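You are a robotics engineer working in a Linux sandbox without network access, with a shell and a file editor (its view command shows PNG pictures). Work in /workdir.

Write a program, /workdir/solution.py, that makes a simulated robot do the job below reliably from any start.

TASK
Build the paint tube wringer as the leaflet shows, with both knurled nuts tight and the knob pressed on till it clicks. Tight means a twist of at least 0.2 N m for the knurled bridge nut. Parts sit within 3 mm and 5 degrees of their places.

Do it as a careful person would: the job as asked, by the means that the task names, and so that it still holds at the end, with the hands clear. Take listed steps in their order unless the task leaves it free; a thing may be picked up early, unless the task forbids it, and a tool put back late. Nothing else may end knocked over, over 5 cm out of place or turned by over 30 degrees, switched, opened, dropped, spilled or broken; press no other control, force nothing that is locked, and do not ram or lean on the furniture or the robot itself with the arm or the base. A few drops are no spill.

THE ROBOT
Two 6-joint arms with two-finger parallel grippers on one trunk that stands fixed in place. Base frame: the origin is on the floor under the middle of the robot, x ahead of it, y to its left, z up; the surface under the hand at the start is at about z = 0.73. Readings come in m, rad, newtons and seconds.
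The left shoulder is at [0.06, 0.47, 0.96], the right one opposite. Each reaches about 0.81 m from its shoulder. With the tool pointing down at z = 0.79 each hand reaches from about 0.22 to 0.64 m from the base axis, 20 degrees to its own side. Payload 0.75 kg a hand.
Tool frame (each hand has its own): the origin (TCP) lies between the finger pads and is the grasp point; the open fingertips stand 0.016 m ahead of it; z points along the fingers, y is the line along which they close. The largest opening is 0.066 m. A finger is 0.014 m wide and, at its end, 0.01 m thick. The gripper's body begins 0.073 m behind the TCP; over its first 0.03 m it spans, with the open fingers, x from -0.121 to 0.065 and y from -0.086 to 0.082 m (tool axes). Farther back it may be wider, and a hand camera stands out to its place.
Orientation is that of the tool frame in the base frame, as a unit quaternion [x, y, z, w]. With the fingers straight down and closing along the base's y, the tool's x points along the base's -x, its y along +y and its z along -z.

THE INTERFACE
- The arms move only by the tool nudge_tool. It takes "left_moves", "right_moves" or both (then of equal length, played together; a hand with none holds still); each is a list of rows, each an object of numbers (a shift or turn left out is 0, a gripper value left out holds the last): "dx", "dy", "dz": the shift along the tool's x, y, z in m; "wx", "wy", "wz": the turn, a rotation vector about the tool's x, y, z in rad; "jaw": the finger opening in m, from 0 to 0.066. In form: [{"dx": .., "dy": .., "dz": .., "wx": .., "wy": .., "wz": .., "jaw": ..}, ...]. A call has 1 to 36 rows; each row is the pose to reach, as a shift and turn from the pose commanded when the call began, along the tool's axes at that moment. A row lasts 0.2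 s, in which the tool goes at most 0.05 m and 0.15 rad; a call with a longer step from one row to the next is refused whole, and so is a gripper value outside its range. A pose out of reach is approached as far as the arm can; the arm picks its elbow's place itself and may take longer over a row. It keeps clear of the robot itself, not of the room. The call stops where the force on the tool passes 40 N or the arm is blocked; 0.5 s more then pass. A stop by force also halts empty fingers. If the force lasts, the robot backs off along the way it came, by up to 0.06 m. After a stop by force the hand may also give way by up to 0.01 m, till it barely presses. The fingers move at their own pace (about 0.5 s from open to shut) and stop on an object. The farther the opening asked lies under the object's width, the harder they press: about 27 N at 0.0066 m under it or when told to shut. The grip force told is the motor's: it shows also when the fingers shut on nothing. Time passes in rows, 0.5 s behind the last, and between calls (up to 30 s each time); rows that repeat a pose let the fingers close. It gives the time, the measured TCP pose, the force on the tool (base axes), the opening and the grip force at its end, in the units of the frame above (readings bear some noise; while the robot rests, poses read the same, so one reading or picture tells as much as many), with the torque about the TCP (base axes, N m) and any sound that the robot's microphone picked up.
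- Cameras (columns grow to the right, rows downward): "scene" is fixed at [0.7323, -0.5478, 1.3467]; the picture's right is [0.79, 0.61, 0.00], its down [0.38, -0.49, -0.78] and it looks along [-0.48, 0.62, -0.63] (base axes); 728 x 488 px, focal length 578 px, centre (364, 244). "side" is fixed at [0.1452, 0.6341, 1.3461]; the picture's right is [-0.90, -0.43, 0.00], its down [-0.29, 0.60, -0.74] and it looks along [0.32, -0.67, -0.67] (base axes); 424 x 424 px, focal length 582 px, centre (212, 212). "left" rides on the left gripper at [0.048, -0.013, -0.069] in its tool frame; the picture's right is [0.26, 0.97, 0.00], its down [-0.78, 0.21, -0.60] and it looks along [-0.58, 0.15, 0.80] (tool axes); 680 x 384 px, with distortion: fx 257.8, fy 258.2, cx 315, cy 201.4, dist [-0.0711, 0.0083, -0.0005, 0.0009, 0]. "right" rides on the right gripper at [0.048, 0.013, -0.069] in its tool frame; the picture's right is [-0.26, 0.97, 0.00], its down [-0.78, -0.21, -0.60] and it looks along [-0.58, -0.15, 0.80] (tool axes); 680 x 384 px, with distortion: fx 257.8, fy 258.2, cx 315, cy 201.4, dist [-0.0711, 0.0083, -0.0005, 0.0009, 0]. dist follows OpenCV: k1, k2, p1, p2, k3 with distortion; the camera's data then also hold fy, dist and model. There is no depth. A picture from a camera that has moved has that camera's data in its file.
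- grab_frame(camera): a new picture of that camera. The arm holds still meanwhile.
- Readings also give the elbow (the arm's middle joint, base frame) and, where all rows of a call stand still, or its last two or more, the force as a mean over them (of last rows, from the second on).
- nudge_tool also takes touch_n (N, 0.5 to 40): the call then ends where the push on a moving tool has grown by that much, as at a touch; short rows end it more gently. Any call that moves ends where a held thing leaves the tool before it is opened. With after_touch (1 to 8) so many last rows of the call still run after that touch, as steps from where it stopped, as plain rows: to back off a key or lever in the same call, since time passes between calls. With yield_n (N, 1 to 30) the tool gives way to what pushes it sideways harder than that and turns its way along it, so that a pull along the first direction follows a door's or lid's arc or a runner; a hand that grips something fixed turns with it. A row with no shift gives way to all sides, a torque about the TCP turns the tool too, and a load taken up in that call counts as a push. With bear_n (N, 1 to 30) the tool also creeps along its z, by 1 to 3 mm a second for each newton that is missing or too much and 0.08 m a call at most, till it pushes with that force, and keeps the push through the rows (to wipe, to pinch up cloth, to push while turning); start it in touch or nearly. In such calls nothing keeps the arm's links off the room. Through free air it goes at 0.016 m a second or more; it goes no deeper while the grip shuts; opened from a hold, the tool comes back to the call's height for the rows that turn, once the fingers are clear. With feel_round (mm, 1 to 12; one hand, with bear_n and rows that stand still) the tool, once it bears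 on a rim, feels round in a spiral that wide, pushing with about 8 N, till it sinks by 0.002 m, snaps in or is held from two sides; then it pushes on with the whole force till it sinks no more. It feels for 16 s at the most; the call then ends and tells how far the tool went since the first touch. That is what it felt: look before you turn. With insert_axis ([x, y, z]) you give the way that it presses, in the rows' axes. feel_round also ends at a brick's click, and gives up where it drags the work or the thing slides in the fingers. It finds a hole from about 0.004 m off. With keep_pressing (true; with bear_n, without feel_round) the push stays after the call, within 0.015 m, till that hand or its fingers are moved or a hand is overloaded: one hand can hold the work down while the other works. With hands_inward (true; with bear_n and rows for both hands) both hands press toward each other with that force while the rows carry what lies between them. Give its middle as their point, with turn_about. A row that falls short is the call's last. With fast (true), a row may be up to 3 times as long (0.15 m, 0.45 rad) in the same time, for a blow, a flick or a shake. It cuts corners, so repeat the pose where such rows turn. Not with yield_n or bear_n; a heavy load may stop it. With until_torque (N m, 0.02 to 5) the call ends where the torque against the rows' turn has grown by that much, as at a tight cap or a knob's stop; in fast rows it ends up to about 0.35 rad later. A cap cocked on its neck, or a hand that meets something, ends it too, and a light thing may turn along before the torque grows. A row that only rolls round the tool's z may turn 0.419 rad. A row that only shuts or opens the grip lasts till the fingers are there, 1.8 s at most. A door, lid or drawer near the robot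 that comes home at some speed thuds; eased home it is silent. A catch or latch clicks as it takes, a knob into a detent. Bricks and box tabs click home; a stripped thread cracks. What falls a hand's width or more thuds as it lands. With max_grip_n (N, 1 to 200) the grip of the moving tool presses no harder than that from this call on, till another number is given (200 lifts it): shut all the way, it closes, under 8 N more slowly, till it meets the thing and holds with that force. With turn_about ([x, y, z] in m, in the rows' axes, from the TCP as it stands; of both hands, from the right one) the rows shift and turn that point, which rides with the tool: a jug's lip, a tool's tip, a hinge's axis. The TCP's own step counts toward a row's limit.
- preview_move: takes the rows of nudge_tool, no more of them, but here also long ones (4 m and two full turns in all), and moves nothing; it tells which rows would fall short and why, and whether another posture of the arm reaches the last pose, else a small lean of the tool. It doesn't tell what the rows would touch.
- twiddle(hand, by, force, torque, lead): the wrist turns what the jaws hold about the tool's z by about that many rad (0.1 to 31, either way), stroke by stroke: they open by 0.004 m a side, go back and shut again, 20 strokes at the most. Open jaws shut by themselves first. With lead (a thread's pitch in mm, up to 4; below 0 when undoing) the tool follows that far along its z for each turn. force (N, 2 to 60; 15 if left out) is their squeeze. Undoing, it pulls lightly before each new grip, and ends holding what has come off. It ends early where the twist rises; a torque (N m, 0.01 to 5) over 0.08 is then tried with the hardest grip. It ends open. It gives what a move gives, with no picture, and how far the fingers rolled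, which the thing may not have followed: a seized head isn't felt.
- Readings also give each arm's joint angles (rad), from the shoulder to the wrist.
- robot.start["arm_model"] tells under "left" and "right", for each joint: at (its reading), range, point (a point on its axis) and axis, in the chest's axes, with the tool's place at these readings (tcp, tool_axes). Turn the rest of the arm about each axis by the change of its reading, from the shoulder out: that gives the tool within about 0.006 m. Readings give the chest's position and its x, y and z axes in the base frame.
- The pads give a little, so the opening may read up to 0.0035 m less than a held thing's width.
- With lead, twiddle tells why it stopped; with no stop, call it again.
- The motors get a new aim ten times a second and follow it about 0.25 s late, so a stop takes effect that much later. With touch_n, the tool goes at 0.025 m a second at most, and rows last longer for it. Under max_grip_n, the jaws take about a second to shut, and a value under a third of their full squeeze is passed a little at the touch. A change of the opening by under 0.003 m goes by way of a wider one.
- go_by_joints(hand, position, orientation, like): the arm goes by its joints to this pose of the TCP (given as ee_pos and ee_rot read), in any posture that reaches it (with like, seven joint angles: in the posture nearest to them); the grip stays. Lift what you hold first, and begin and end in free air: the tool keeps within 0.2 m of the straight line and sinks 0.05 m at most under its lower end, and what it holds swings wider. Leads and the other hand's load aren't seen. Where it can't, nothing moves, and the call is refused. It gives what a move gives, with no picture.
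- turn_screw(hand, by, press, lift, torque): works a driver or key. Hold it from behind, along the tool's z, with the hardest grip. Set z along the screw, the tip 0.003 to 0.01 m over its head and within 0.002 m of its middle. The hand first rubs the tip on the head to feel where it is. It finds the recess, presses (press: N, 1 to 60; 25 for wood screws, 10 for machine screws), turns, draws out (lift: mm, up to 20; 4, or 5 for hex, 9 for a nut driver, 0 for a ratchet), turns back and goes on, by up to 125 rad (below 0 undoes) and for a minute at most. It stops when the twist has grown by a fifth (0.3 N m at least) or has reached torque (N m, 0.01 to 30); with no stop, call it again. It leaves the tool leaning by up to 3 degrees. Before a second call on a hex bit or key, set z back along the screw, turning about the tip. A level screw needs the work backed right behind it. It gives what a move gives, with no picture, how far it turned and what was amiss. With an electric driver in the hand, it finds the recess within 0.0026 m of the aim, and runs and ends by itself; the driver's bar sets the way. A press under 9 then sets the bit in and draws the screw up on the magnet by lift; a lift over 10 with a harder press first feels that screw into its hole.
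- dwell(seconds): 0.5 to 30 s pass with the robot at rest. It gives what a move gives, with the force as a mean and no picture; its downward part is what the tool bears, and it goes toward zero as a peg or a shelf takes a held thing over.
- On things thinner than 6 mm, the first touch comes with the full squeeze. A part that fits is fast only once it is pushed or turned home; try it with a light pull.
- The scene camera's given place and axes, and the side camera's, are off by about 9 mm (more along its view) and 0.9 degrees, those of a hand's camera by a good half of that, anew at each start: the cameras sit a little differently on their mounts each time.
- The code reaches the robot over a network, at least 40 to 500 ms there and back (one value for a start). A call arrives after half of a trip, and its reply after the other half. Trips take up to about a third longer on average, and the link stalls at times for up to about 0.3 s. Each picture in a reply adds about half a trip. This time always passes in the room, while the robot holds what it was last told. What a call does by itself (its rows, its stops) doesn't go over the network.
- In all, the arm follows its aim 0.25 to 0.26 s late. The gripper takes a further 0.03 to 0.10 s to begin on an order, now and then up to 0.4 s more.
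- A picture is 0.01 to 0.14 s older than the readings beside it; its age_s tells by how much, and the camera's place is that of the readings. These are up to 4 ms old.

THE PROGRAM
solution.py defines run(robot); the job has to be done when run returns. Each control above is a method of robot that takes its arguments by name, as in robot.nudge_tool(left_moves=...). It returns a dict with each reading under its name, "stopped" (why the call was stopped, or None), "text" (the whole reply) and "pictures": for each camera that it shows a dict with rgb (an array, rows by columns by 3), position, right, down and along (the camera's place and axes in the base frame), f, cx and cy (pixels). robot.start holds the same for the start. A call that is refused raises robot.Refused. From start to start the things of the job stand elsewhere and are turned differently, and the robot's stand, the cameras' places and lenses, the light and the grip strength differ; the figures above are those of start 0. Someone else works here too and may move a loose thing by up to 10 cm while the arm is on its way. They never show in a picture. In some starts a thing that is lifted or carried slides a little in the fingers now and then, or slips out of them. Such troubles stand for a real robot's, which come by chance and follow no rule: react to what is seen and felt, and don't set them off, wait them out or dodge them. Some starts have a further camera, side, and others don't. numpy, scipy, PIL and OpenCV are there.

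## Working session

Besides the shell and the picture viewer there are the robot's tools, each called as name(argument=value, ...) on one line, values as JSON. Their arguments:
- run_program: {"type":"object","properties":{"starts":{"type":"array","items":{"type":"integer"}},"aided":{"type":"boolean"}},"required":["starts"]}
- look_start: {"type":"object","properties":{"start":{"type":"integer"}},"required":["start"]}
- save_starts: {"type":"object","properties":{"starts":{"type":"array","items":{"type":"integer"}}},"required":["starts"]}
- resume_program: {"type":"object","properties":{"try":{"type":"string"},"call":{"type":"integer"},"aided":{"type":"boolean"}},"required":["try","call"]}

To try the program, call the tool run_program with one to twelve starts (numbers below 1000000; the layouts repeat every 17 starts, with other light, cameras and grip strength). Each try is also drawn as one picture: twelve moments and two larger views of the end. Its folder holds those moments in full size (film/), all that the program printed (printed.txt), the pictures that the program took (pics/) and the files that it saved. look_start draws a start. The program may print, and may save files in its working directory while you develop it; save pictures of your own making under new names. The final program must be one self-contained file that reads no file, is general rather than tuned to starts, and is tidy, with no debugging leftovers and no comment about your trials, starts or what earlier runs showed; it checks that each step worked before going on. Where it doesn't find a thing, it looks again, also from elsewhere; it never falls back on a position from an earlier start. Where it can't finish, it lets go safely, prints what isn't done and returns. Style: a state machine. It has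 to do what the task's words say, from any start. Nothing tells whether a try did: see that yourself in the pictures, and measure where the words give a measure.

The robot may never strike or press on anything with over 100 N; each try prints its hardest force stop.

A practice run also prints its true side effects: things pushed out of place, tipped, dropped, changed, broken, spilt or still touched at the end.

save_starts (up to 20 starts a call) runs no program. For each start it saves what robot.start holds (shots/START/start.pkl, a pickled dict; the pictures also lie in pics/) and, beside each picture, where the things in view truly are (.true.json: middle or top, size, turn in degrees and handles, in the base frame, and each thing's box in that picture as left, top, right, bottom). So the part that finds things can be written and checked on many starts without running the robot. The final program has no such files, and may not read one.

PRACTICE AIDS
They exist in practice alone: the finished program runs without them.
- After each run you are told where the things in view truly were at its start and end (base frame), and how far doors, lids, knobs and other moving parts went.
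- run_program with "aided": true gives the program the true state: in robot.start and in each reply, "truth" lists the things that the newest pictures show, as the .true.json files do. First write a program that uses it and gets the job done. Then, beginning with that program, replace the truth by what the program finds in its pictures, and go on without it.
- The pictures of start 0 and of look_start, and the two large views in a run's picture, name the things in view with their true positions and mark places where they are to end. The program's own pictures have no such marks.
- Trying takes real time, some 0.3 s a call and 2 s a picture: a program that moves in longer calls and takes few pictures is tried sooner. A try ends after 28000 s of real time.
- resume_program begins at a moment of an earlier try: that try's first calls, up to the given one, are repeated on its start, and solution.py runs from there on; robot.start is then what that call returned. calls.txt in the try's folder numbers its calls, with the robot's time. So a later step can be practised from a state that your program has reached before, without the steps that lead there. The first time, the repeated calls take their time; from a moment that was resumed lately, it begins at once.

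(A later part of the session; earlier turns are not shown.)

```bash
cd /workdir; cat src/10_geometry* src/20_camera* src/25_shapes*
```

```text
"""Builds the paint tube wringer: rollers, bridge, two nuts, knob.

All places are kept in the work mat's frame: the origin is the middle of the mat's top face, x points away
from the robot, y to its left, z up. The mat's printed grid tells where a hand camera truly is; from that
each arm is calibrated, and the parts are measured by fitting their shapes to the edges in the pictures.
"""
from contextlib import suppress
from functools import cached_property
from itertools import chain

import cv2
import numpy as np
from scipy.optimize import least_squares
from scipy.spatial import ConvexHull
from scipy.spatial.transform import Rotation

# ---------------------------------------------------------------------------------------------- geometry

EX, EY, EZ = np.eye(3)
MM = 0.001
DOWN = np.diag([-1.0, 1.0, -1.0])


class Trouble(Exception):
    """A step did not work."""


def pose(rot=None, pos=None):
    out = np.eye(4)
    if rot is not None:
        out[:3, :3] = rot
    if pos is not None:
        out[:3, 3] = pos
    return out


def turn(vector):
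    return cv2.Rodrigues(np.asarray(vector, float))[0]


def turn_of(rot):
    return Rotation.from_matrix(rot).as_rotvec()


def rot_y(angle):
    c, s = np.cos(angle), np.sin(angle)
    return np.array([[c, 0, s], [0, 1, 0], [-s, 0, c]])


def rot_z(angle):
    c, s = np.cos(angle), np.sin(angle)
    return np.array([[c, -s, 0], [s, c, 0], [0, 0, 1]])


def inverse(a):
    return pose(a[:3, :3].T, -a[:3, :3].T @ a[:3, 3])


def carry(a, points):
    return np.asarray(points, float) @ a[:3, :3].T + a[:3, 3]


def shifted(a, shift):
    return pose(a[:3, :3], a[:3, 3] + shift)


def stepped(a, step):
    """The pose shifted by step[:3] and turned about its own origin by step[3:], both in the outer axes."""
    return pose(turn(step[3:]) @ a[:3, :3], a[:3, 3] + step[:3])


def gap(a, b):
    """The step that takes pose b to pose a."""
    return np.r_[a[:3, 3] - b[:3, 3], turn_of(a[:3, :3] @ b[:3, :3].T)]


def norm(v, axis=-1):
    return np.linalg.norm(v, axis=axis)


def unit(v):
    v = np.asarray(v, float)
    return v / (norm(v)[..., None] + 1e-12)


def sideways(vectors, axis):
    return vectors - (vectors @ axis)[..., None] * axis


def angle_between(a, b):
    return np.arccos(np.clip(unit(a) @ unit(b), -1, 1))


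def swing(a, b):
    """The least rotation that takes direction a to direction b."""
    return turn(unit(np.cross(a, b)) * angle_between(a, b))


def nearest_rotation(matrix):
    u, _, vt = np.linalg.svd(matrix)
    return u @ vt


def yaw_of(a):
    return np.arctan2(a[1, 0], a[0, 0])


def wrap(angle):
    return (angle + np.pi) % (2 * np.pi) - np.pi


# ---------------------------------------------------------------------------------------------- pictures

MAT_HALF = np.array([0.17, 0.26])
MAT_HEIGHT = 0.738
TABLE = -0.008
PITCH = 0.02
GRID_X = np.arange(-0.15, 0.151, PITCH)
GRID_Y = np.arange(-0.24, 0.241, PITCH)
GRID = np.array([[[x, y, 0], [0, PITCH, 0]] for x in GRID_X for y in GRID_Y[:-1]]
                + [[[x, y, 0], [PITCH, 0, 0]] for x in GRID_X[:-1] for y in GRID_Y])


def sample(image, pixels):
    """The image's values at these pixel places; zero outside it."""
    flat = pixels.reshape(-1, 2).astype(np.float32)
    count = len(flat)
    flat = np.concatenate([flat, np.zeros((256 - count % 256, 2), np.float32)]).reshape(-1, 256, 2)
    out = cv2.remap(image, flat, None, cv2.INTER_LINEAR, borderMode=cv2.BORDER_CONSTANT)
    return out.reshape((-1,) + image.shape[2:])[:count].reshape(pixels.shape[:-1] + image.shape[2:])


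def shrink(mask, size):
    return cv2.erode(mask.astype(np.uint8), np.ones((size, size), np.uint8)) > 0


def grow(mask, size):
    return cv2.dilate(mask.astype(np.uint8), np.ones((size, size), np.uint8)) > 0


class View:
    """One picture, its lens and the place of its camera."""

    def __init__(self, picture):
        self.rgb = np.asarray(picture["rgb"])
        self.focal = np.array([picture["f"], picture.get("fy", picture["f"])], float)
        self.centre = np.array([picture["cx"], picture["cy"]], float)
        self.dist = np.array(picture.get("dist", [0] * 5), float)
        axes = np.c_[picture["right"], picture["down"], picture["along"]]
        self.read = pose(nearest_rotation(axes), picture["position"])
        self.place = self.read
        self.height, self.width = self.rgb.shape[:2]
        self.located = False
        self.tool = None
        self.fingers = np.zeros((self.height, self.width), bool)
        self.mat_colour = None

    @cached_property
    def soft(self):
        return cv2.GaussianBlur(self.rgb.astype(np.float32), (0, 0), 0.7)

    def green(self):
        r, g, b = np.moveaxis(self.soft, 2, 0)
        total = r + g + b + 12
        return (g - r > 0.035 * total) & (g - b > 0.005 * total)

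    def pale(self):
        """Pixels much brighter than the mat and of little colour, as the table's are."""
        rgb, green = self.soft, self.green()
        level = np.median(rgb[green].sum(1)) if green.any() else 200
        return (rgb.sum(2) > 1.5 * level) & (rgb[..., 0] < 1.45 * rgb[..., 2]) & ~green

    def tinted(self, tint, points):
        """Which of the points look like this material. The mat's colour is the white balance."""
        r, g, b = np.moveaxis(np.log((sample(self.soft, self.project(points)) + 4) / (self.mat_colour + 4)), -1, 0)
        light, warm, yellow = (r + g + b) / 3, r - g, g - b
        plain = (warm > 0.12) & (warm < 0.45) & (yellow < 0.15)
        return {"red": (warm > 0.65) & (yellow < 0.25),
                "gold": (warm > 0.12) & (yellow > 0.15) & (yellow > warm - 0.2),
                "black": plain & (light < 0.42) & (yellow < warm - 0.27),
                "cream": plain & (light > 0.45) & (yellow > warm - 0.305),
                "grey": plain & (light > 0.1)}[tint]

    def _distort(self, x, y):
        k1, k2, p1, p2, k3 = self.dist
        r2 = np.minimum(x * x + y * y, 6)
        gain = 1 + r2 * (k1 + r2 * (k2 + r2 * k3))
        return gain, 2 * p1 * x * y + p2 * (r2 + 2 * x * x), p1 * (r2 + 2 * y * y) + 2 * p2 * x * y

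    def project(self, points, place=None):
        place = self.place if place is None else place
        local = (np.asarray(points, float) - place[:3, 3]) @ place[:3, :3]
        depth = np.maximum(local[..., 2], 1e-4)
        x, y = local[..., 0] / depth, local[..., 1] / depth
        gain, dx, dy = self._distort(x, y)
        return np.stack([x * gain + dx, y * gain + dy], -1) * self.focal + self.centre

    def rays(self, pixels):
        """Directions in the camera's axes."""
        seen = (np.asarray(pixels, float) - self.centre) / self.focal
        x, y = seen[..., 0], seen[..., 1]
        for _ in range(8):
            gain, dx, dy = self._distort(x, y)
            x, y = (seen[..., 0] - dx) / gain, (seen[..., 1] - dy) / gain
        return np.stack([x, y, np.ones_like(x)], -1)

    def on_plane(self, pixels, height):
        way = self.rays(pixels) @ self.place[:3, :3].T
        return self.place[:3, 3] + way * ((height - self.place[2, 3]) / np.minimum(way[..., 2], -1e-3))[..., None]

    def shows(self, points, margin=2):
        """Which of the points lie in the picture, clear of the hand's own fingers."""
        points = np.asarray(points, float)
        ahead = unit(points - self.place[:3, 3]) @ self.place[:3, 2] > 0.4
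        u, v = np.moveaxis(self.project(points), -1, 0)
        inside = ahead & (u >= margin) & (v >= margin) & (u < self.width - 1 - margin) & (v < self.height - 1 - margin)
        return inside & ~self.fingers[np.where(inside, v, 0).round().astype(int), np.where(inside, u, 0).round().astype(int)]


class GridFit:
    """Finds where a camera truly is from the mat's printed grid."""

    def __init__(self, view):
        self.view = view
        self.mat = view.green()
        self.inner = shrink(self.mat, 3).astype(np.float32)
        self.light = np.log(view.rgb.astype(np.float32).sum(2) + 20)

    def run(self, guess, blind):
        """Sets the view's place; blind means that the guess may be degrees and centimetres off."""
        view = self.view
        view.place = guess
        if blind:
            view.located = self._lock() and self._refine((4, 2)) and self._choose_cell(guess) and self._refine((2, 2))
        else:
            view.located = self._refine((4, 2, 2))
            miss = gap(view.place, guess)
            view.located = view.located and norm(miss[:3]) < 7 * MM and norm(miss[3:]) < 0.03
        if not view.located:
            view.place = guess
        return view.located

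    def _lines(self, span):
        """Model points on the grid, where each was seen, and the direction across its line."""
        view = self.view
        points = GRID[:, 0, None] + GRID[:, 1, None] * np.linspace(0.12, 0.88, 13)[None, :, None]
        points = points[view.shows(points[:, 6])]
        pixels = view.project(points)
        along = pixels[:, -1] - pixels[:, 0]
        across = unit(along[:, ::-1] * [-1, 1])
        beside = points[:, 6] + unit(points[:, -1] - points[:, 0])[:, [1, 0, 2]] * PITCH
        spacing = np.abs(((view.project(beside) - pixels[:, 6]) * across).sum(1))
        use = (sample(self.inner, pixels[:, 6]) > 0.9) & (norm(along) > 5) & (spacing > 7)
        points, pixels, across, spacing = points[use, 6], pixels[use], across[use], spacing[use]
        if len(points) == 0:
            return points, pixels[:, 6], across
        steps = np.arange(-span - 3, span + 3.01, 0.5)
        probe = pixels[:, :, None] + steps[None, None, :, None] * across[:, None, None]
        light, on_mat = sample(self.light, probe), sample(self.inner, probe) > 0.99
        light = cv2.GaussianBlur(light.reshape(-1, len(steps)), (7, 1), 1.2).reshape(light.shape)
        rise, fall = light[..., 5:-5] - light[..., :-10], light[..., 5:-5] - light[..., 10:]
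        valid = on_mat[..., 5:-5] & on_mat[..., :-10] & on_mat[..., 10:]
        steps, count = steps[5:-5], valid.sum(1)
        ridge = (np.clip(np.minimum(rise, fall) / 2 + (rise + fall) / 4, -0.15, 0.15) * valid).sum(1)
        ridge = ridge / np.maximum(count, 1) * (count >= 7) * (np.abs(steps) < spacing[:, None] / 2)
        rows, top = np.arange(len(ridge)), ridge[:, 1:-1].argmax(1) + 1
        a, b, c = ridge[rows, top - 1], ridge[rows, top], ridge[rows, top + 1]
        offset = steps[top] + 0.25 * (a - c) / np.minimum(a - 2 * b + c, -1e-9)
        good = (b > 0.008) & (b >= a) & (b >= c) & (a > 0) & (c > 0)
        return points[good], (pixels[:, 6] + offset[:, None] * across)[good], across[good]

    def _refine(self, spans):
        view, start = self.view, self.view.place
        trust = 1 / np.r_[[0.01] * 3, [0.05] * 3] ** 2
        for span in spans:
            points, seen, across = self._lines(span)
            if len(points) < 30:
                return False
            scale = span / 3 if span > 2 else 0.35

            def errors(place):
                return ((view.project(points, place) - seen) * across).sum(1)

            for _ in range(3):
                error = errors(view.place)
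                slope = np.stack([(errors(stepped(view.place, e * 1e-5)) - error) / 1e-5 for e in np.eye(6)], 1)
                weight = 1 / (scale ** 2 + error ** 2)
                normal = slope.T @ (slope * weight[:, None]) + np.diag(trust)
                pull = slope.T @ (weight * error) + gap(view.place, start) * trust
                view.place = stepped(view.place, -np.linalg.solve(normal, pull))
        view.information = normal
        close = np.abs(errors(view.place)) < 0.5
        return close.sum() >= 30 and close.mean() > 0.8

    def _ridges(self):
        """Rays through bright line pixels on the mat, and the normals of the planes that hold those lines."""
        view = self.view
        ridge = cv2.GaussianBlur(self.light, (0, 0), 0.9) - cv2.GaussianBlur(self.light, (0, 0), 2.2)
        ridge = np.clip(ridge * shrink(self.mat, 7), -0.03, 0.03)
        du, dv = cv2.Sobel(ridge, -1, 1, 0), cv2.Sobel(ridge, -1, 0, 1)
        uu, uv, vv = (cv2.GaussianBlur(k, (0, 0), 3) for k in (du * du, du * dv, dv * dv))
        v, u = np.nonzero((np.hypot(uu - vv, 2 * uv) > 0.55 * (uu + vv)) & (ridge > 0.004))
        every = max(1, len(u) // 4000)
        u, v = u[::every], v[::every]
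        slant = np.arctan2(2 * uv[v, u], uu[v, u] - vv[v, u]) / 2
        rays = view.rays(np.c_[u, v])
        return unit(rays), unit(np.cross(rays, view.rays(np.c_[u - np.sin(slant), v + np.cos(slant)])))

    def _lock(self):
        """The camera's axes from the lines' directions, its height from their spacing, its place within a cell."""
        view = self.view
        rays, normals = self._ridges()
        if len(rays) < 100:
            return False
        rot = view.place[:3, :3]
        for scale in (0.1, 0.1, 0.05, 0.05, 0.03, 0.03, 0.02, 0.02):
            turned = normals @ rot.T
            family = (np.abs(turned[:, 1]) < np.abs(turned[:, 0])).astype(int)
            error, slope = (turned * np.eye(3)[family]).sum(1), np.cross(turned, np.eye(3)[family])
            weight = 1 / (1 + (error / scale) ** 2) ** 2
            normal = slope.T @ (slope * weight[:, None]) + 1e-3 * np.eye(3)
            rot = turn(-np.linalg.solve(normal, slope.T @ (weight * error))) @ rot
        use = np.abs(error) < 0.15
        rays, family = rays[use] @ rot.T, family[use]
        if min((family == 0).sum(), (family == 1).sum()) < 20:
            return False
        x_axis, y_axis = (self._vanishing(rays[family == k], k) for k in (0, 1))
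        fix = nearest_rotation(np.array([x_axis, y_axis, np.cross(x_axis, y_axis)]))
        rays = rays @ fix.T
        steep = rays[:, 2] < -0.55
        rays, family = rays[steep], family[steep]
        if min((family == 0).sum(), (family == 1).sum()) < 20:
            return False
        heights = view.place[2, 3] + np.arange(-0.03, 0.03, 0.0005)
        spread = np.where(family == 1, rays[:, 0], rays[:, 1]) / -rays[:, 2]
        waves = np.exp(2j * np.pi * np.outer(heights, spread) / PITCH)
        waves = np.c_[waves[:, family == 1].mean(1), waves[:, family == 0].mean(1)]
        best = np.abs(waves).sum(1).argmax()
        xy = np.array([GRID_X[0], GRID_Y[0]]) - np.angle(waves[best]) * PITCH / (2 * np.pi)
        xy += PITCH * np.round((view.place[:2, 3] - xy) / PITCH)
        view.place = pose(fix @ rot, [*xy, heights[best]])
        return True

    @staticmethod
    def _vanishing(rays, k):
        """The direction near axis k about which the rays bunch most sharply into lines."""
        rays, best = rays[::max(1, len(rays) // 700)], np.zeros(2)
        for side, rise, width in ((0.005, 0.008, 0.003), (0.001, 0.0016, 0.002)):
            tries = best + np.array([[i * side, j * rise] for i in range(-5, 6) for j in range(-10, 11)])
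            angles = np.arctan2(rays[:, 1 - k] - tries[:, :1] * rays[:, k], tries[:, 1:] * rays[:, k] - rays[:, 2])
            size = int(np.pi / width) + 1
            bins = np.clip((angles + np.pi / 2) / width, 0, size - 1).astype(int) + size * np.arange(len(tries))[:, None]
            counts = np.bincount(bins.ravel(), minlength=size * len(tries)).reshape(len(tries), size)
            best = tries[((counts[:, 1:] + counts[:, :-1]) ** 2).sum(1).argmax()]
        axis = np.zeros(3)
        axis[k], axis[1 - k], axis[2] = 1, best[0], best[1]
        return unit(axis)

    def _choose_cell(self, guess):
        """The grid repeats; the mat's outline tells by how many whole cells the place is off."""
        view = self.view
        cells = np.stack(np.meshgrid(np.arange(-0.24, 0.241, PITCH), np.arange(-0.33, 0.331, PITCH), [0.0]), -1)
        cells = cells.reshape(-1, 3)
        points = cells[:, None] + np.array([[i, j, 0] for i in (-5, 0, 5) for j in (-5, 0, 5)]) * MM
        votes = sample(self.inner - 0.4 * view.pale().astype(np.float32), view.project(points))
        votes = (votes * view.shows(points)).mean(1)
        shifts = PITCH * np.array([[i, j, 0] for i in range(-3, 4) for j in range(-3, 4)])
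        scores = np.array([votes[(np.abs(cells + s)[:, :2] < MAT_HALF).all(1)].sum()
                           - (norm(view.place[:3, 3] + s - guess[:3, 3]) / 0.025) ** 2 / 2 for s in shifts])
        view.place = shifted(view.place, shifts[scores.argmax()])
        return np.diff(np.sort(scores))[-1] > 1.5


def find_mat(views):
    """The mat's pose in the robot's base frame, to a centimetre or two."""
    step = 0.005
    xs, ys = np.arange(0.0, 0.9, step), np.arange(-0.7, 0.7, step)
    best = (-np.inf, None)
    marks = [view.green().astype(np.float32) - 0.5 * view.pale().astype(np.float32) for view in views]
    for yaw in np.radians(np.arange(-30, 31, 2)):
        points = np.stack(np.meshgrid(xs, ys, [MAT_HEIGHT], indexing="ij"), -1)[:, :, 0] @ rot_z(yaw).T
        votes = sum(sample(mark, view.project(points)) * view.shows(points) for mark, view in zip(marks, views))
        size = tuple(int(n) | 1 for n in np.round(2 * MAT_HALF[::-1] / step))
        score = cv2.blur(votes.astype(np.float32), size, borderType=cv2.BORDER_CONSTANT)
        if score.max() > best[0]:
            best = (score.max(), pose(rot_z(yaw), points[score >= 0.998 * score.max()].mean(0)))
    if best[0] < 0.15:
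        raise Trouble("the work mat is not in view")
    return best[1]


# ---------------------------------------------------------------------------------------------- shapes

def block(xs, ys, zs):
    return np.array([[x, y, z] for x in xs for y in ys for z in zs], float)


def ring(radius, height, sides=24, at=(0, 0)):
    angles = np.arange(sides) * 2 * np.pi / sides
    return np.c_[at[0] + radius * np.cos(angles), at[1] + radius * np.sin(angles), np.full(sides, height)]


def rod(*rings, sides=24, at=(0, 0)):
    """A round body along z from (radius, height) pairs."""
    return np.concatenate([ring(radius, height, sides, at) for radius, height in rings])


def prism(outline, ys):
    return np.array([[x, y, z] for x, z in outline for y in ys], float)


FINGER = [(16, -1.5, 8.5, 0, 2.5), (0, -8, 12.5, 1, 9.5), (-20, -16, 19.5, 2.2, 18.5), (-42, -27, 29, 3.5, 26),
          (-52, -27, 29, 4, 28), (-73, -22, 23, 5, 28)]


def finger(opening, side):
    """A finger's cross-sections in the tool's frame, from its tip back."""
    return np.array([[[x, side * (y + opening / MM / 2), z] for x, y in ((a, c), (b, c), (b, d), (a, d))]
                     for z, a, b, c, d in FINGER]) * MM


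def finger_mask(view, mount, opening):
    mask = np.zeros((view.height, view.width), np.uint8)
    for side in (-1, 1):
        sections = finger(opening, side)
        for near, far in zip(sections, sections[1:]):
            points = np.linspace(near, far, 8).reshape(-1, 3)
            points = points[unit(points - mount[:3, 3]) @ mount[:3, 2] > 0.2]
            if len(points) > 2:
                cv2.fillConvexPoly(mask, cv2.convexHull(view.project(points, mount).round().astype(np.int32)), 1)
    return grow(mask, 5)


class Shape:
    """A rigid thing as a union of convex bodies (corner points in mm), with points along its edges."""

    def __init__(self, bodies, holes=(), step=2.0):
        self.bodies = [np.asarray(body, float) * MM for body in bodies]
        self.planes, rows = [], []
        for body in self.bodies:
            hull = ConvexHull(body)
            self.planes.append(np.unique(hull.equations.round(6), axis=0))
            for i, j in ((i, j) for i, beside in enumerate(hull.neighbors) for j in beside if i < j):
                one, other = hull.equations[[i, j], :3]
                if one @ other < 0.9995:
                    a, b = body[np.intersect1d(hull.simplices[i], hull.simplices[j])]
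                    count = max(1, round(norm(b - a) / MM / step))
                    rows += [[a + (b - a) * (k + 0.5) / count, unit(b - a), one, other] for k in range(count)]
        sharp = [one @ other < 0.8 for _, _, one, other in rows]
        for points, facing in holes:
            tangents = unit(np.roll(points, -1, 0) - np.roll(points, 1, 0))
            rows += [[point * MM, tangent, facing, facing] for point, tangent in zip(points, tangents)]
            sharp += [True] * len(points)
        self.points, self.tangents, self.one, self.other = np.moveaxis(np.array(rows), 1, 0)
        self.sharp = np.array(sharp)
        self.corners = np.concatenate(self.bodies)
        self.middle = (self.corners.min(0) + self.corners.max(0)) / 2
        self.radius = norm(self.corners - self.middle).max()

    def hides(self, place, eye, points):
        """Which of the points lie behind this thing, as seen from the eye."""
        eye, points = carry(inverse(place), eye), carry(inverse(place), points)
        hidden = np.zeros(len(points), bool)
        near = np.nonzero(norm(np.cross(unit(points - eye), self.middle - eye)) < self.radius)[0]
        for planes in self.planes if len(near) else ():
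            start, rate = planes[:, :3] @ eye + planes[:, 3] + 0.15 * MM, (points[near] - eye) @ planes[:, :3].T
            cut = -start / np.where(np.abs(rate) < 1e-12, 1e-12, rate)
            hidden[near] |= np.where(rate < 0, cut, 0).max(1).clip(0) < np.where(rate >= 0, cut, 1).min(1).clip(max=1)
        return hidden

    def edges(self, place, view, others=()):
        """The edge points that the view shows, their directions, and which of them belong to the outline."""
        eye = view.place[:3, 3]
        sight = carry(inverse(place), eye) - self.points
        one, other = (sight * self.one).sum(1) > 0, (sight * self.other).sum(1) > 0
        index = np.nonzero((one != other) | (one & self.sharp))[0]
        index = index[view.shows(carry(place, self.points[index]), 6)]
        for shape, where in [(self, place), *others]:
            index = index[~shape.hides(where, eye, carry(place, self.points[index]))]
        return carry(place, self.points[index]), self.tangents[index] @ place[:3, :3].T, (one != other)[index]


COLOUR_MIX = np.array([[1, 1, 1], [2.5, -2.5, 0], [1, 1, -2]]).T / 3
CLEAR_EDGE = 0.06


def edge_peaks(view, points, tangents, span):
    """For each model point: its pixel, the direction across its edge, and the colour steps along that line."""
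    pixels = view.project(points)
    along = unit(view.project(points + 0.1 * MM * tangents) - pixels)
    across = along[:, ::-1] * [-1, 1]
    steps = np.arange(-span - 1, span + 1.01, 0.5)
    probe = pixels[:, None, None] + steps[:, None, None] * across[:, None, None] + np.c_[[-1.2, 0, 1.2]] * along[:, None, None]
    colours = sample(view.soft, probe).mean(2)
    change = norm((colours[:, 2:] - colours[:, :-2]) @ COLOUR_MIX) / (colours.mean((1, 2))[:, None] + 25)
    a, b, c = change[:, :-2], change[:, 1:-1], change[:, 2:]
    offsets = steps[2:-2] + 0.25 * np.clip((a - c) / np.minimum(a - 2 * b + c, -1e-9), -1, 1)
    strength = np.where((b > a) & (b >= c), b ** 2 / (b ** 2 + CLEAR_EDGE ** 2), 0)
    return pixels, across, offsets, strength * (0.5 + 0.5 * b / (change.max(1, keepdims=True) + 1e-9))


def fit(shape, guess, views, spread, others=(), spans=(8, 4, 3)):
    """Moves the shape onto the pictures' edges. The spread (six deviations in the outer axes, or their
    covariance) tells how far from the guess it may be. Gives the pose and a score from 0 to 1."""
    spread = np.asarray(spread, float)
    trust = np.linalg.inv(np.diag(spread ** 2) if spread.ndim == 1 else spread)
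    place, score = guess, 0.0
    for span in spans:
        slopes, offsets, strengths = [], [], []
        for view in views:
            points, tangents, _ = shape.edges(place, view, others)
            if len(points):
                pixels, across, offset, strength = edge_peaks(view, points, tangents, span)
                slope = np.stack([((view.project(points + 1e-5 * e) - pixels) * across).sum(1) for e in np.eye(3)], 1) / 1e-5
                slopes.append(np.c_[slope, np.cross(points - place[:3, 3], slope)])
                offsets.append(offset)
                strengths.append(strength)
        if sum(map(len, slopes)) < 12:
            return place, 0.0
        slope, offset, strength = map(np.concatenate, (slopes, offsets, strengths))
        step, away = np.zeros(6), gap(place, guess)
        for width in np.geomspace(span / 2.5, max(0.6, span / 7), 7):
            miss = offset - (slope @ step)[:, None]
            belief = strength * np.exp(-(miss / width) ** 2 / 2)
            belief /= belief.sum(1, keepdims=True) + 0.15
            weight = 0.5 / max(1, width) ** 2
            step += np.linalg.solve(weight * slope.T @ (slope * belief.sum(1)[:, None]) + trust,
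                                    weight * slope.T @ (belief * miss).sum(1) - trust @ (away + step))
        place = stepped(place, step)
        score = (strength * np.exp(-(offset - (slope @ step)[:, None]) ** 2 / 2)).max(1).mean()
    return place, score
```

```bash
cd /workdir; cat src/27_parts* src/30_arm* src/35_kinds*
```

```text
# ---------------------------------------------------------------------------------------------- the kit

SLOT_X, STUD_X, STUD_Y, STUD_TOP, CHEEK_TOP = 20.0, 37.0, 40.0, 93.3, 74.0
BRIDGE_THICK = 9.0
SHAFT_END = 67.6
ALONG_SHAFT = turn([np.pi / 2, 0, 0])


def frame_shape():
    bodies = [block((-55, 59.6), (-57.8, 57.8), (5, 15)), block((-49.3, -20.6), (-25.3, 25.3), (15, 19.5)),
              prism([(-9.7, 15), (52, 15), (46, CHEEK_TOP), (2, CHEEK_TOP)], (46, 49.7))]
    for side in (-1, 1):
        faces = (34.2 * side, 46 * side)
        bodies += [prism([(-9.7, 15), (15.7, 15), (15.7, 69), (13.8, CHEEK_TOP), (2, CHEEK_TOP)], faces),
                   prism([(52, 15), (24.3, 15), (24.3, 69), (26.2, CHEEK_TOP), (46, CHEEK_TOP)], faces),
                   block((14, 26), faces, (15, 33.7)),
                   rod((2.7, CHEEK_TOP), (2.7, STUD_TOP - 1), (1.8, STUD_TOP), sides=12, at=(STUD_X, STUD_Y * side))]
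    return Shape(bodies, step=3)


def roller_shape(long_end):
    return Shape([rod((10.8, -32.5), (10.8, 32.5)), rod((3, -44.3), (3.8, -43.3), (3.8, long_end - 1), (3, long_end), sides=12)])


FRAME = frame_shape()
STEEL, BRASS = roller_shape(SHAFT_END), roller_shape(44.3)
BRIDGE = Shape([block((-23, 23), (-51.9, 51.9), (0, BRIDGE_THICK))] + [block((-10, -4), (y - 4, y + 4), (-8, 0)) for y in (-40, 40)],
               [(ring(3.2, z, 12, (10, y)), way * EZ) for y in (-STUD_Y, STUD_Y) for z, way in ((BRIDGE_THICK, 1), (0, -1))])
NUT = Shape([rod((13.85, 4), (13.85, 13.2), (13.15, 14), sides=32), rod((6.5, 0), (6.5, 4), sides=16)],
            [(ring(3.2, 14, 12), EZ), (ring(3.2, 0, 12), -EZ)])
KNOB = Shape([rod((18.8, 8), (18.8, 19.8), (16, 23), sides=36), rod((9.5, 0), (9.5, 8), sides=20)], [(ring(4, 0, 10), -EZ)])


FIXTURES = Shape([block((x - 15, x + 15), (y - 5, y + 5), (0, 19)) for x in (-60, 40) for y in (134, 216)]
                 + [block((46, 88), (y - 5, y + 5), (0, 9)) for y in (-145, -195)] + [rod((4, 0), (4, 12), sides=8, at=(-105, -165))], step=20)
ROBOT_SLAB = Shape([block((-300, 179), (-700, 700), (770, 836))], step=500)


def spread_about(place, deviations, origin):
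    """The covariance at an origin, in the outer axes, of deviations along and about the axes of a place."""
    lever = np.kron(np.eye(2), place[:3, :3])
    lever[:3, 3:] = np.cross(place[:3, :3].T, origin - place[:3, 3]).T
    return lever @ np.diag(np.asarray(deviations) ** 2) @ lever.T


# ---------------------------------------------------------------------------------------------- arms

UPPER_ARM, ELBOW_OFFSET, FOREARM, HAND = 0.3059, 0.1959, 0.300, 0.1998
REACH = 0.592
OPEN = 0.066
MOST_TRIM = np.array([0, 0, 0, 0.04, 0.025, 0.05])
ROW_KEYS = ("dx", "dy", "dz", "wx", "wy", "wz")


def forward(shoulder, q):
    """Tool pose for the angles of waist, shoulder, elbow, forearm roll, wrist bend and wrist roll."""
    waist = rot_z(q[0])
    forearm = waist @ rot_y(q[1] + q[2])
    tool = forearm @ rot_z(q[3]) @ rot_y(q[4]) @ rot_z(q[5])
    upper = waist @ rot_y(q[1] + ELBOW_OFFSET)[:, 2]
    return pose(tool, shoulder + upper * UPPER_ARM + forearm[:, 2] * FOREARM + tool[:, 2] * HAND)


def backward(shoulder, tool):
    """The joint angles for a tool pose, with the elbow up."""
    wrist = tool[:3, 3] - tool[:3, 2] * HAND - shoulder
    span = np.clip(norm(wrist), 0.05, UPPER_ARM + FOREARM - 1e-6)
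    waist, slope = np.arctan2(wrist[1], wrist[0]), np.arctan2(np.hypot(wrist[0], wrist[1]), wrist[2])
    upper = slope - np.arccos((UPPER_ARM ** 2 + span ** 2 - FOREARM ** 2) / (2 * UPPER_ARM * span)) - ELBOW_OFFSET
    fore = slope + np.arccos((FOREARM ** 2 + span ** 2 - UPPER_ARM ** 2) / (2 * FOREARM * span))
    rest = (rot_z(waist) @ rot_y(fore)).T @ tool[:3, :3]
    return np.array([waist, upper, fore - upper, np.arctan2(rest[1, 2], rest[0, 2]),
                     np.arccos(np.clip(rest[2, 2], -1, 1)), np.arctan2(rest[2, 1], -rest[2, 0])])


class Calibration:
    """Turns an arm's read joint angles into its true pose: joint zeros, the arm's foot, the camera's mount."""

    SPREAD = np.r_[0.02, 0.01, 0.01, 0.05, 0.04, 0.06, 0.03, 0.03, 0.005, 0.005, 0.005, 0.03, [0.006] * 3, [0.007] * 3]

    def __init__(self, shoulder, base, mount):
        self.shoulder, self.base_guess, self.mount_guess = shoulder, base, mount
        self.sightings = []
        self._set(np.zeros(18))

    def _set(self, values):
        self.values, self.zeros = values, values[:6]
        self.base = stepped(self.base_guess, values[6:12])
        self.mount = stepped(self.mount_guess, values[12:])

    def tool(self, q):
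        return self.base @ forward(self.shoulder, q + self.zeros)

    def joints(self, tool):
        return backward(self.shoulder, inverse(self.base) @ tool) - self.zeros

    def add(self, q, view):
        lever = np.eye(6)
        lever[:3, 3:] = np.cross(np.eye(3), view.place[:3, 2] * 0.085).T
        spread = lever @ np.linalg.inv(view.information) @ lever.T + np.diag(np.r_[[0.25 * MM] * 3, [0.0008] * 3] ** 2)
        self.sightings.append((q, view.place, np.linalg.cholesky(np.linalg.inv(spread)).T @ lever))

        def errors(values):
            self._set(values)
            misses = [weight @ gap(place, self.tool(q) @ self.mount) for q, place, weight in self.sightings]
            return np.concatenate(misses + [values / self.SPREAD])

        self._set(least_squares(errors, self.values, x_scale=self.SPREAD, loss="soft_l1", f_scale=3, max_nfev=8).x)


class Friction:
    """How far each joint trails its command: a sag, and a dead band against the way it moves."""

    def __init__(self):
        self.state = np.c_[[0, -18, -9, 0, 0, 0], [5.5, 14, 5.5, 2.5, 3, 3.5]] * 1e-3
        self.spread = np.array([np.diag([5e-3, 2.5e-3]) ** 2] * 6)

    def lag(self, ways):
        return self.state[:, 0] + ways * self.state[:, 1]

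    def unsettle(self, amount):
        self.spread += np.diag([amount, amount / 3]) ** 2

    def learn(self, ways, lags, noise):
        for j in np.nonzero(np.abs(ways) > 0.9)[0]:
            row = np.array([1, ways[j]])
            gain = self.spread[j] @ row / (row @ self.spread[j] @ row + noise ** 2)
            self.state[j] += gain * np.clip(lags[j] - row @ self.state[j], -0.012, 0.012)
            self.spread[j] -= np.outer(gain, row @ self.spread[j])
        self.state[:, 1] = np.clip(self.state[:, 1], 0.001, 0.03)


class Arm:
    """One arm with its camera. Poses given to it and taken from it are true ones, in the mat's frame."""

    def __init__(self, robot, side, mat):
        start = robot.start
        self.robot, self.side = robot, side
        self.outward = 1 if side == "left" else -1
        self.shoulder = np.array(start["chest position"]) + start["arm_model"][side]["point"][1]
        self.sounds = []
        self.note(start)
        self.command = self.read
        self.model = Calibration(self.shoulder, inverse(mat), inverse(self.read) @ View(start["pictures"][side]).read)
        self.friction = Friction()
        self.ways, self.trim = np.zeros((2, 6))
        self.aim = self.q
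        self.touch_up = np.eye(4)
        self.mat_colours = []

    def note(self, reply):
        self.read = pose(Rotation.from_quat(reply[self.side + "_ee_rot"]).as_matrix(), reply[self.side + "_ee_pos"])
        self.q = backward(self.shoulder, self.read)
        self.opening = reply[self.side + "_gripper_width"]
        self.force = np.array(reply.get(self.side + "_mean force", reply[self.side + "_contact_force"]))
        self.torque = np.array(reply[self.side + "_ft_torque"])
        self.sounds += [line for line in reply.get("text", "").splitlines() if line.startswith("heard")]
        self.reply = reply
        return reply

    @property
    def tool(self):
        return self.touch_up @ self.model.tool(self.q)

    @property
    def root(self):
        return carry(self.model.base, self.shoulder)

    def joints(self, tool):
        return self.model.joints(inverse(self.touch_up) @ tool)

    def stretch(self, tool):
        return norm(tool[:3, 3] - tool[:3, 2] * HAND - self.root)

    def reaches(self, tool, limit=REACH):
        if not 0.25 < self.stretch(tool) < limit:
            return False
        q = self.joints(tool)
        return q[1] < 1.195 and abs(q[3]) < 2.0 and 0.3 < q[4] < 2.1 and abs(q[5]) < 2.95

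    def pulled_in(self, tool):
        """The pose, moved toward the shoulder as far as it is out of reach."""
        while self.stretch(tool) > REACH + 0.008:
            tool = shifted(tool, unit(self.root - tool[:3, 3] + tool[:3, 2] * HAND) * MM)
        return tool

    def way_through(self, goals):
        """The tool's poses on the way, and whether the wrist stays clear of its straight position."""
        route = np.array(self.route(self.q, goals, 0.012))
        smooth = route[:, 4].min() > min(0.25, self.q[4] - 0.02) and np.abs(route[:, 3]).max() < 2.3
        return [self.touch_up @ self.model.tool(q) for q in route], smooth

    def look(self, learn=False):
        """A picture from the hand camera, with the camera's true place."""
        view = View(self.robot.grab_frame(camera=self.side)["pictures"][self.side])
        self.read = view.read @ inverse(self.model.mount_guess)
        self.q = backward(self.shoulder, self.read)
        view.fingers = finger_mask(view, self.model.mount, self.opening)
        guess = self.model.tool(self.q) @ self.model.mount
        fit = GridFit(view)
        if len(self.model.sightings) < 6 or not fit.run(guess, blind=False):
            fit.run(guess, blind=True)
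            if len(self.model.sightings) >= 6 and norm(gap(view.place, guess)[:3]) > 8 * MM:
                view.place, view.located = guess, False
        if view.located and learn:
            self.model.add(self.q, view)
        elif view.located:
            self.touch_up = view.place @ inverse(guess)
        else:
            view.place = self.touch_up @ guess
        view.tool = view.place @ inverse(self.model.mount)
        if learn or not self.mat_colours:
            green = view.green()
            self.mat_colours.append(np.median(view.soft[green], 0) if green.any() else [70, 90, 80])
        view.mat_colour = np.median(self.mat_colours, 0)
        return view

    def _route(self, start, goal, speed):
        """Joint angles along a straight line of the tool; the wrist roll goes the way its range allows."""
        a, b = forward(self.shoulder, start), forward(self.shoulder, goal)
        tip = turn_of(swing(a[:3, 2], b[:3, 2]))
        spin = abs(goal[5] - start[5]) + abs(goal[0] - start[0]) + abs(goal[3] - start[3]) + norm(tip)
        count = max(norm(b[:3, 3] - a[:3, 3]) / speed, spin / min(0.12, speed * 8))
        shares = np.arange(1, int(count) + 2) / (int(count) + 1)
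        if count > 4:
            shares = np.r_[shares[0] / 3, shares[:-1], 1 - shares[0] / 3, 1 - shares[0] / 9, 1]
        route = []
        for share in shares:
            q = backward(self.shoulder, pose(turn(tip * share) @ a[:3, :3], a[:3, 3] + share * (b - a)[:3, 3]))
            q[5] = start[5] + share * (goal[5] - start[5])
            route.append(q)
        return route

    def route(self, start, goals, speed):
        route = [start]
        for goal in goals:
            route += self._route(route[-1], self.joints(goal), speed)
        return route

    def _send(self, commands):
        """Plays commanded poses, split where a step or a call would be too long."""
        poses, last = [], self.command
        for command in commands:
            step = gap(command, last)
            parts = int(max(norm(step[:3]) / 0.048, norm(step[3:]) / 0.145)) + 1
            poses += [stepped(last, step * (k + 1) / parts) for k in range(parts)]
            last = command
        while poses:
            batch, poses = poses[:36], poses[36:]
            local = [inverse(self.command) @ p for p in batch]
            rows = [dict(zip(ROW_KEYS, np.r_[p[:3, 3], turn_of(p[:3, :3])].tolist())) for p in local]
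            reply = self.note(self.robot.nudge_tool(**{self.side + "_moves": rows}))
            if reply["stopped"] or "short by" in reply["text"]:
                self.command, self.aim = self.read, self.q
                raise Trouble(f"{reply['stopped'] or 'a pose was out of reach'}")
            self.command = batch[-1]

    def follow(self, route, wait=1):
        """Plays joint angles, each joint led by its friction. The first row is where the arm is meant to be now."""
        commands, held = [], route[0].copy()
        for q in route[1:]:
            moving = np.abs(q - held) > 0.0006
            self.ways = np.where(moving, np.sign(q - held), self.ways)
            held = np.where(moving, q, held)
            commands.append(forward(self.shoulder, q + self.trim + self.friction.lag(self.ways)))
        self.aim = route[-1]
        self.friction.unsettle(0.0008 + 0.006 * min(np.abs(route[-1] - route[0])[:5].max(), 0.6))
        self._send(commands + commands[-1:] * wait)

    def move(self, *goals, speed=0.03, free=True, wait=1):
        """Goes straight from goal to goal. Not free: the tool may touch something, so nothing is learnt from its lag."""
        route = self.route(self.q if free else self.aim, goals, speed)
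        self.trim = self.trim * (not free)
        self.follow(route, wait)
        if free:
            lags = backward(self.shoulder, self.command) - self.q
            self.friction.learn(self.ways, lags, 0.0015 + 0.12 * min(speed, np.abs(route[-1] - route[0]).max() / 3))

    def swing_round(self, tools, first, last, wait=1):
        """Carries the tool through some of these closely spaced poses; joints that hardly take part rest in the middle of their play."""
        route = np.array([self.joints(tool) for tool in tools])
        still = np.ptp(route, axis=0) < 0.005
        route[:, still], self.ways[still] = route[:, still].mean(0), 0
        self.follow(route[first:last + 1], wait)

    def bend(self, points, misses, axis):
        """Shifts points that ride with the tool across an axis by the wrist alone, whose joints stick least."""
        now = carry(self.model.tool(self.q), points)
        slopes = np.array([(carry(self.model.tool(self.q + 1e-4 * e), points) - now) / 1e-4 for e in np.eye(6)[3:]])
        slopes = sideways(slopes, axis).reshape(3, -1)
        step = np.r_[0, 0, 0, np.linalg.solve(slopes @ slopes.T + 1e-4 * np.eye(3), slopes @ misses.ravel())]
        trim = np.clip(self.trim + step, -MOST_TRIM, MOST_TRIM)
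        command = forward(self.shoulder, backward(self.shoulder, self.command) + trim - self.trim)
        self.trim = trim
        self._send([command] * 2)

    def wiggle(self, radius):
        """Circles the fingers twice by the wrist, to free a part that rests on an edge."""
        middle, commands = backward(self.shoulder, self.command), []
        for angle, share in zip(np.arange(20) * np.pi / 4, np.interp(np.arange(20), (-1, 4, 14, 18), (0, 1, 1, 0))):
            roll, bend = share * radius / HAND * np.array([np.sin(angle) / np.sin(self.q[4]), np.cos(angle)])
            commands.append(forward(self.shoulder, middle + [0, 0, 0, roll, bend, -roll * np.cos(self.q[4])]))
        self._send(commands)

    def settle(self, goal, points, axis, within, along=np.inf, tries=6):
        """Corrects the pose till points that ride with the tool are where the goal puts them, across and along an axis."""
        for left in range(tries, -1, -1):
            misses = carry(goal, points) - carry(self.tool, points)
            level, aside = abs(misses.mean(0) @ axis) < along, norm(sideways(misses, axis)).max()
            LOG("  settle", misses.mean(0) * 1e3, aside * 1e3)
            if level and aside < within:
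                return True
            if left and level and (aside < 3 * MM or along == np.inf):
                self.bend(points, sideways(misses, axis), axis)
            elif left:
                self.move(goal, speed=0.008)
        return False

    def relax(self):
        """Takes away what push the arm has on the thing that it holds or touches."""
        self.ways, self.trim = np.zeros((2, 6))
        self.follow([self.q] * 2)

    def set_jaws(self, opening):
        self.note(self.robot.nudge_tool(**{self.side + "_moves": [{"jaw": float(opening)}] * 3}))

    def reset_command(self, goal=None):
        """Goes by the joints to a pose in free air, so that the commanded pose is known exactly again."""
        self.aim = self.q if goal is None else self.joints(goal)
        self.command = forward(self.shoulder, self.aim + self.friction.lag(0))
        self.ways, self.trim = np.zeros((2, 6))
        self.note(self.robot.go_by_joints(hand=self.side, position=self.command[:3, 3].tolist(),
                                          orientation=Rotation.from_matrix(self.command[:3, :3]).as_quat().tolist(),
                                          like=self.reply[self.side + "_joint angles"]))


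# ---------------------------------------------------------------------------------------------- grips

class Grip:
    """A way to hold a part: the tool's pose in the part's frame. A rough one only serves to shift the part."""

    def __init__(self, tool, width, opening, cost, rough=False):
        self.tool, self.width, self.opening, self.cost, self.rough = tool, width, opening, cost, rough
        self.shut = self


def grip_from_above(lying, point, floor, width, opening, lean, skew=0, cost=0.0, rough=False, pad=3.5):
    """For a part with the attitude lying: the jaws close along y, the line of their pads passes through the point,
    and their ends come down to floor below it (mm). The tool leans about y and is skewed about x (degrees)."""
    rot = turn([np.radians(skew), 0, 0]) @ DOWN @ rot_y(np.radians(lean))
    lowest = (np.concatenate([finger(opening * MM, side)[:2].reshape(-1, 3) for side in (-1, 1)]) @ rot[2]).min()
    depth = (floor * MM + lowest - pad * MM * rot[2, 0]) / rot[2, 2]
    tool = pose(lying.T @ rot, np.array(point) * MM - lying.T @ rot @ [pad * MM, 0, depth])
    grip = Grip(tool, width * MM, opening * MM, cost + (lean / 25) ** 2 + abs(skew) / 8, rough or skew != 0)
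    tilt = pose(lying.T @ turn([-np.radians(skew), 0, 0]) @ lying, np.array(point) * MM) @ pose(None, -np.array(point) * MM)
    grip.shut = Grip(tilt @ tool, grip.width, grip.opening, grip.cost)
    return grip


class Kind:
    """A sort of part: its shape and look, how it may be held, how it is symmetric, how it may lie, and the points that guide it in."""

    def __init__(self, shape, tint, grips, turns, rests, guides=((0, 0, 0),), twin=None):
        self.shape, self.tint, self.grips, self.rests = shape, tint, grips, rests
        self.guides = np.array(guides) * MM
        self.fine_grips = [grip for grip in grips if not grip.rough]
        self.twin = None if twin is None else pose(twin)
        self.turns = [pose(rot) for rot in turns]
        body = shape.bodies[0]
        self.centre = (body.min(0) + body.max(0)) / 2
        self.inside = self.centre + 0.6 * (np.linspace(body, self.centre, 3, endpoint=False).reshape(-1, 3) - self.centre)

    def squared(self, place):
        """The same pose of a round part, with its x level."""
        if len(self.turns) == 1:
            return place
        axis = place[:3, 2]
        x = unit(np.cross(EZ, axis) if abs(axis[2]) < 0.995 else np.cross(EY, axis))
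        return pose(np.c_[x, np.cross(axis, x), axis], place[:3, 3])

    def uprights(self, place):
        """The part's own directions that point up when it lies on a level floor."""
        if self.shape in (STEEL, BRASS):
            return [unit(place[2, :3] * [1, 1, 0])]
        return [BRIDGE_REST[2]] if self.shape is BRIDGE else [EZ, -EZ]

    def between_jaws(self, held):
        """How a part with this pose in the tool's frame comes to sit when the jaws shut on it."""
        axis = held[:3, 0 if self.shape is BRIDGE else 2]
        rot = swing(axis, axis * ([0, 1, 0] if self.shape is BRIDGE else [1, 0, 1])) @ held[:3, :3]
        return pose(rot, carry(held, self.centre) * [1, 0, 1] - rot @ self.centre)

    def next_rests(self, place):
        """The attitudes to lay the part down in. One that lies on its face is turned over by way of its rim."""
        if self.shape is BRIDGE:
            return [rot @ (BRIDGE_REST if place[2, 2] > -0.3 else rot_y(np.pi / 2)) for rot in about_z(45)]
        if self.shape in (STEEL, BRASS):
            return [rot @ ALONG_SHAFT for rot in about_z(90)]
        return [np.eye(3)] if place[2, 2] > -0.3 else [rot @ rot_y(np.pi / 2) for rot in about_z(45)]

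    def lying(self, rot, spot, floor=0.0):
        """The pose with this attitude, its centre over the spot and its lowest point on the floor."""
        height = 0.0 if self.shape is FRAME else -(self.shape.corners @ rot[2]).min()
        return pose(rot, [*(spot[:2] - (rot @ self.centre)[:2]), floor + height])


def about_z(step):
    return [rot_z(angle) for angle in np.radians(np.arange(0, 360, step))]


def round_rests():
    tipped = [rot @ rot_y(angle) for angle in (0.75, 1.7) for rot in about_z(45)]
    return [np.eye(3), rot_y(np.pi)] + tipped


def roller_grips():
    return [grip_from_above(rot_z(flip) @ ALONG_SHAFT, (0, 0, along), depth + 0.08 * abs(lean), 21.4, 35, lean,
                            cost=abs(along) / 12 + (8.5 - depth) / 3)
            for flip in (-np.pi / 2, np.pi / 2) for lean in range(-30, 31, 10) for along in (0, -12, 12) for depth in (8.5, 5.5)]


def bridge_grips():
    return [grip_from_above(rot_z(flip), (0, along, 6), 2.8 + abs(skew) * 0.35, 46, 55, lean, skew, abs(along) / 12, abs(along) > 15)
            for skew in (0, -14, 14) for flip in (-np.pi / 2, np.pi / 2) for lean in (0, -8, 8, -15, 15, -22, 22, -30, 30, -37, 37, -45, 45)
            for along in (0, -15, 15, -30, 30, -42, 42)]


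def round_grips(middle, floor, rough_floors, width, weight):
    """Across the rim of a nut or knob, whose middle is this far from the hub's end: lying on its hub, on its face, or on its rim."""
    grips = [grip_from_above(np.eye(3), (0, 0, middle), floor, width, width + 13, lean, pad=3.5 if lean else 1) for lean in range(-50, 51, 5)]
    for lying, depth in zip((np.eye(3), rot_y(np.pi), rot_y(np.pi / 2), rot_y(-np.pi / 2)), (*rough_floors, 7, 7)):
        grips += [grip_from_above(lying, (0, 0, middle), depth, width, width + 8, lean, skew, 1.0, rough=True)
                  for lean in range(-55, 56, 5) for skew in (0, -8, 8, -16, 16) if abs(lean) + 2 * abs(skew) <= 55]
    for grip in grips:
        grip.cost *= weight
    return grips


BRIDGE_REST = rot_y(0.283)
JOURNALS, BRIDGE_HOLES = ((0, 0, -40), (0, 0, 40)), ((10, -STUD_Y, 0), (10, STUD_Y, 0))
ROLLER_RESTS = [rot @ ALONG_SHAFT for rot in about_z(22.5)]
STEEL_KIND = Kind(STEEL, "grey", roller_grips(), about_z(10), ROLLER_RESTS, JOURNALS, rot_y(np.pi))
BRASS_KIND = Kind(BRASS, "gold", roller_grips(), about_z(10) + [rot_y(np.pi) @ rot for rot in about_z(10)], ROLLER_RESTS[:8], JOURNALS)
BRIDGE_KIND = Kind(BRIDGE, "black", bridge_grips(), [np.eye(3)],
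                   [rot @ rot_y(tip) for rot in about_z(15) for tip in (0, 0.283, 0.55)], BRIDGE_HOLES, rot_z(np.pi))
NUT_KIND = Kind(NUT, "gold", round_grips(8, 6, (5, 4.5), 26.4, 1), about_z(15), round_rests())
KNOB_KIND = Kind(KNOB, "cream", round_grips(14, 8, (4, 6), 37.6, 0.5), about_z(15), round_rests())
FRAME_KIND = Kind(FRAME, "red", [], [np.eye(3)], about_z(15))
```

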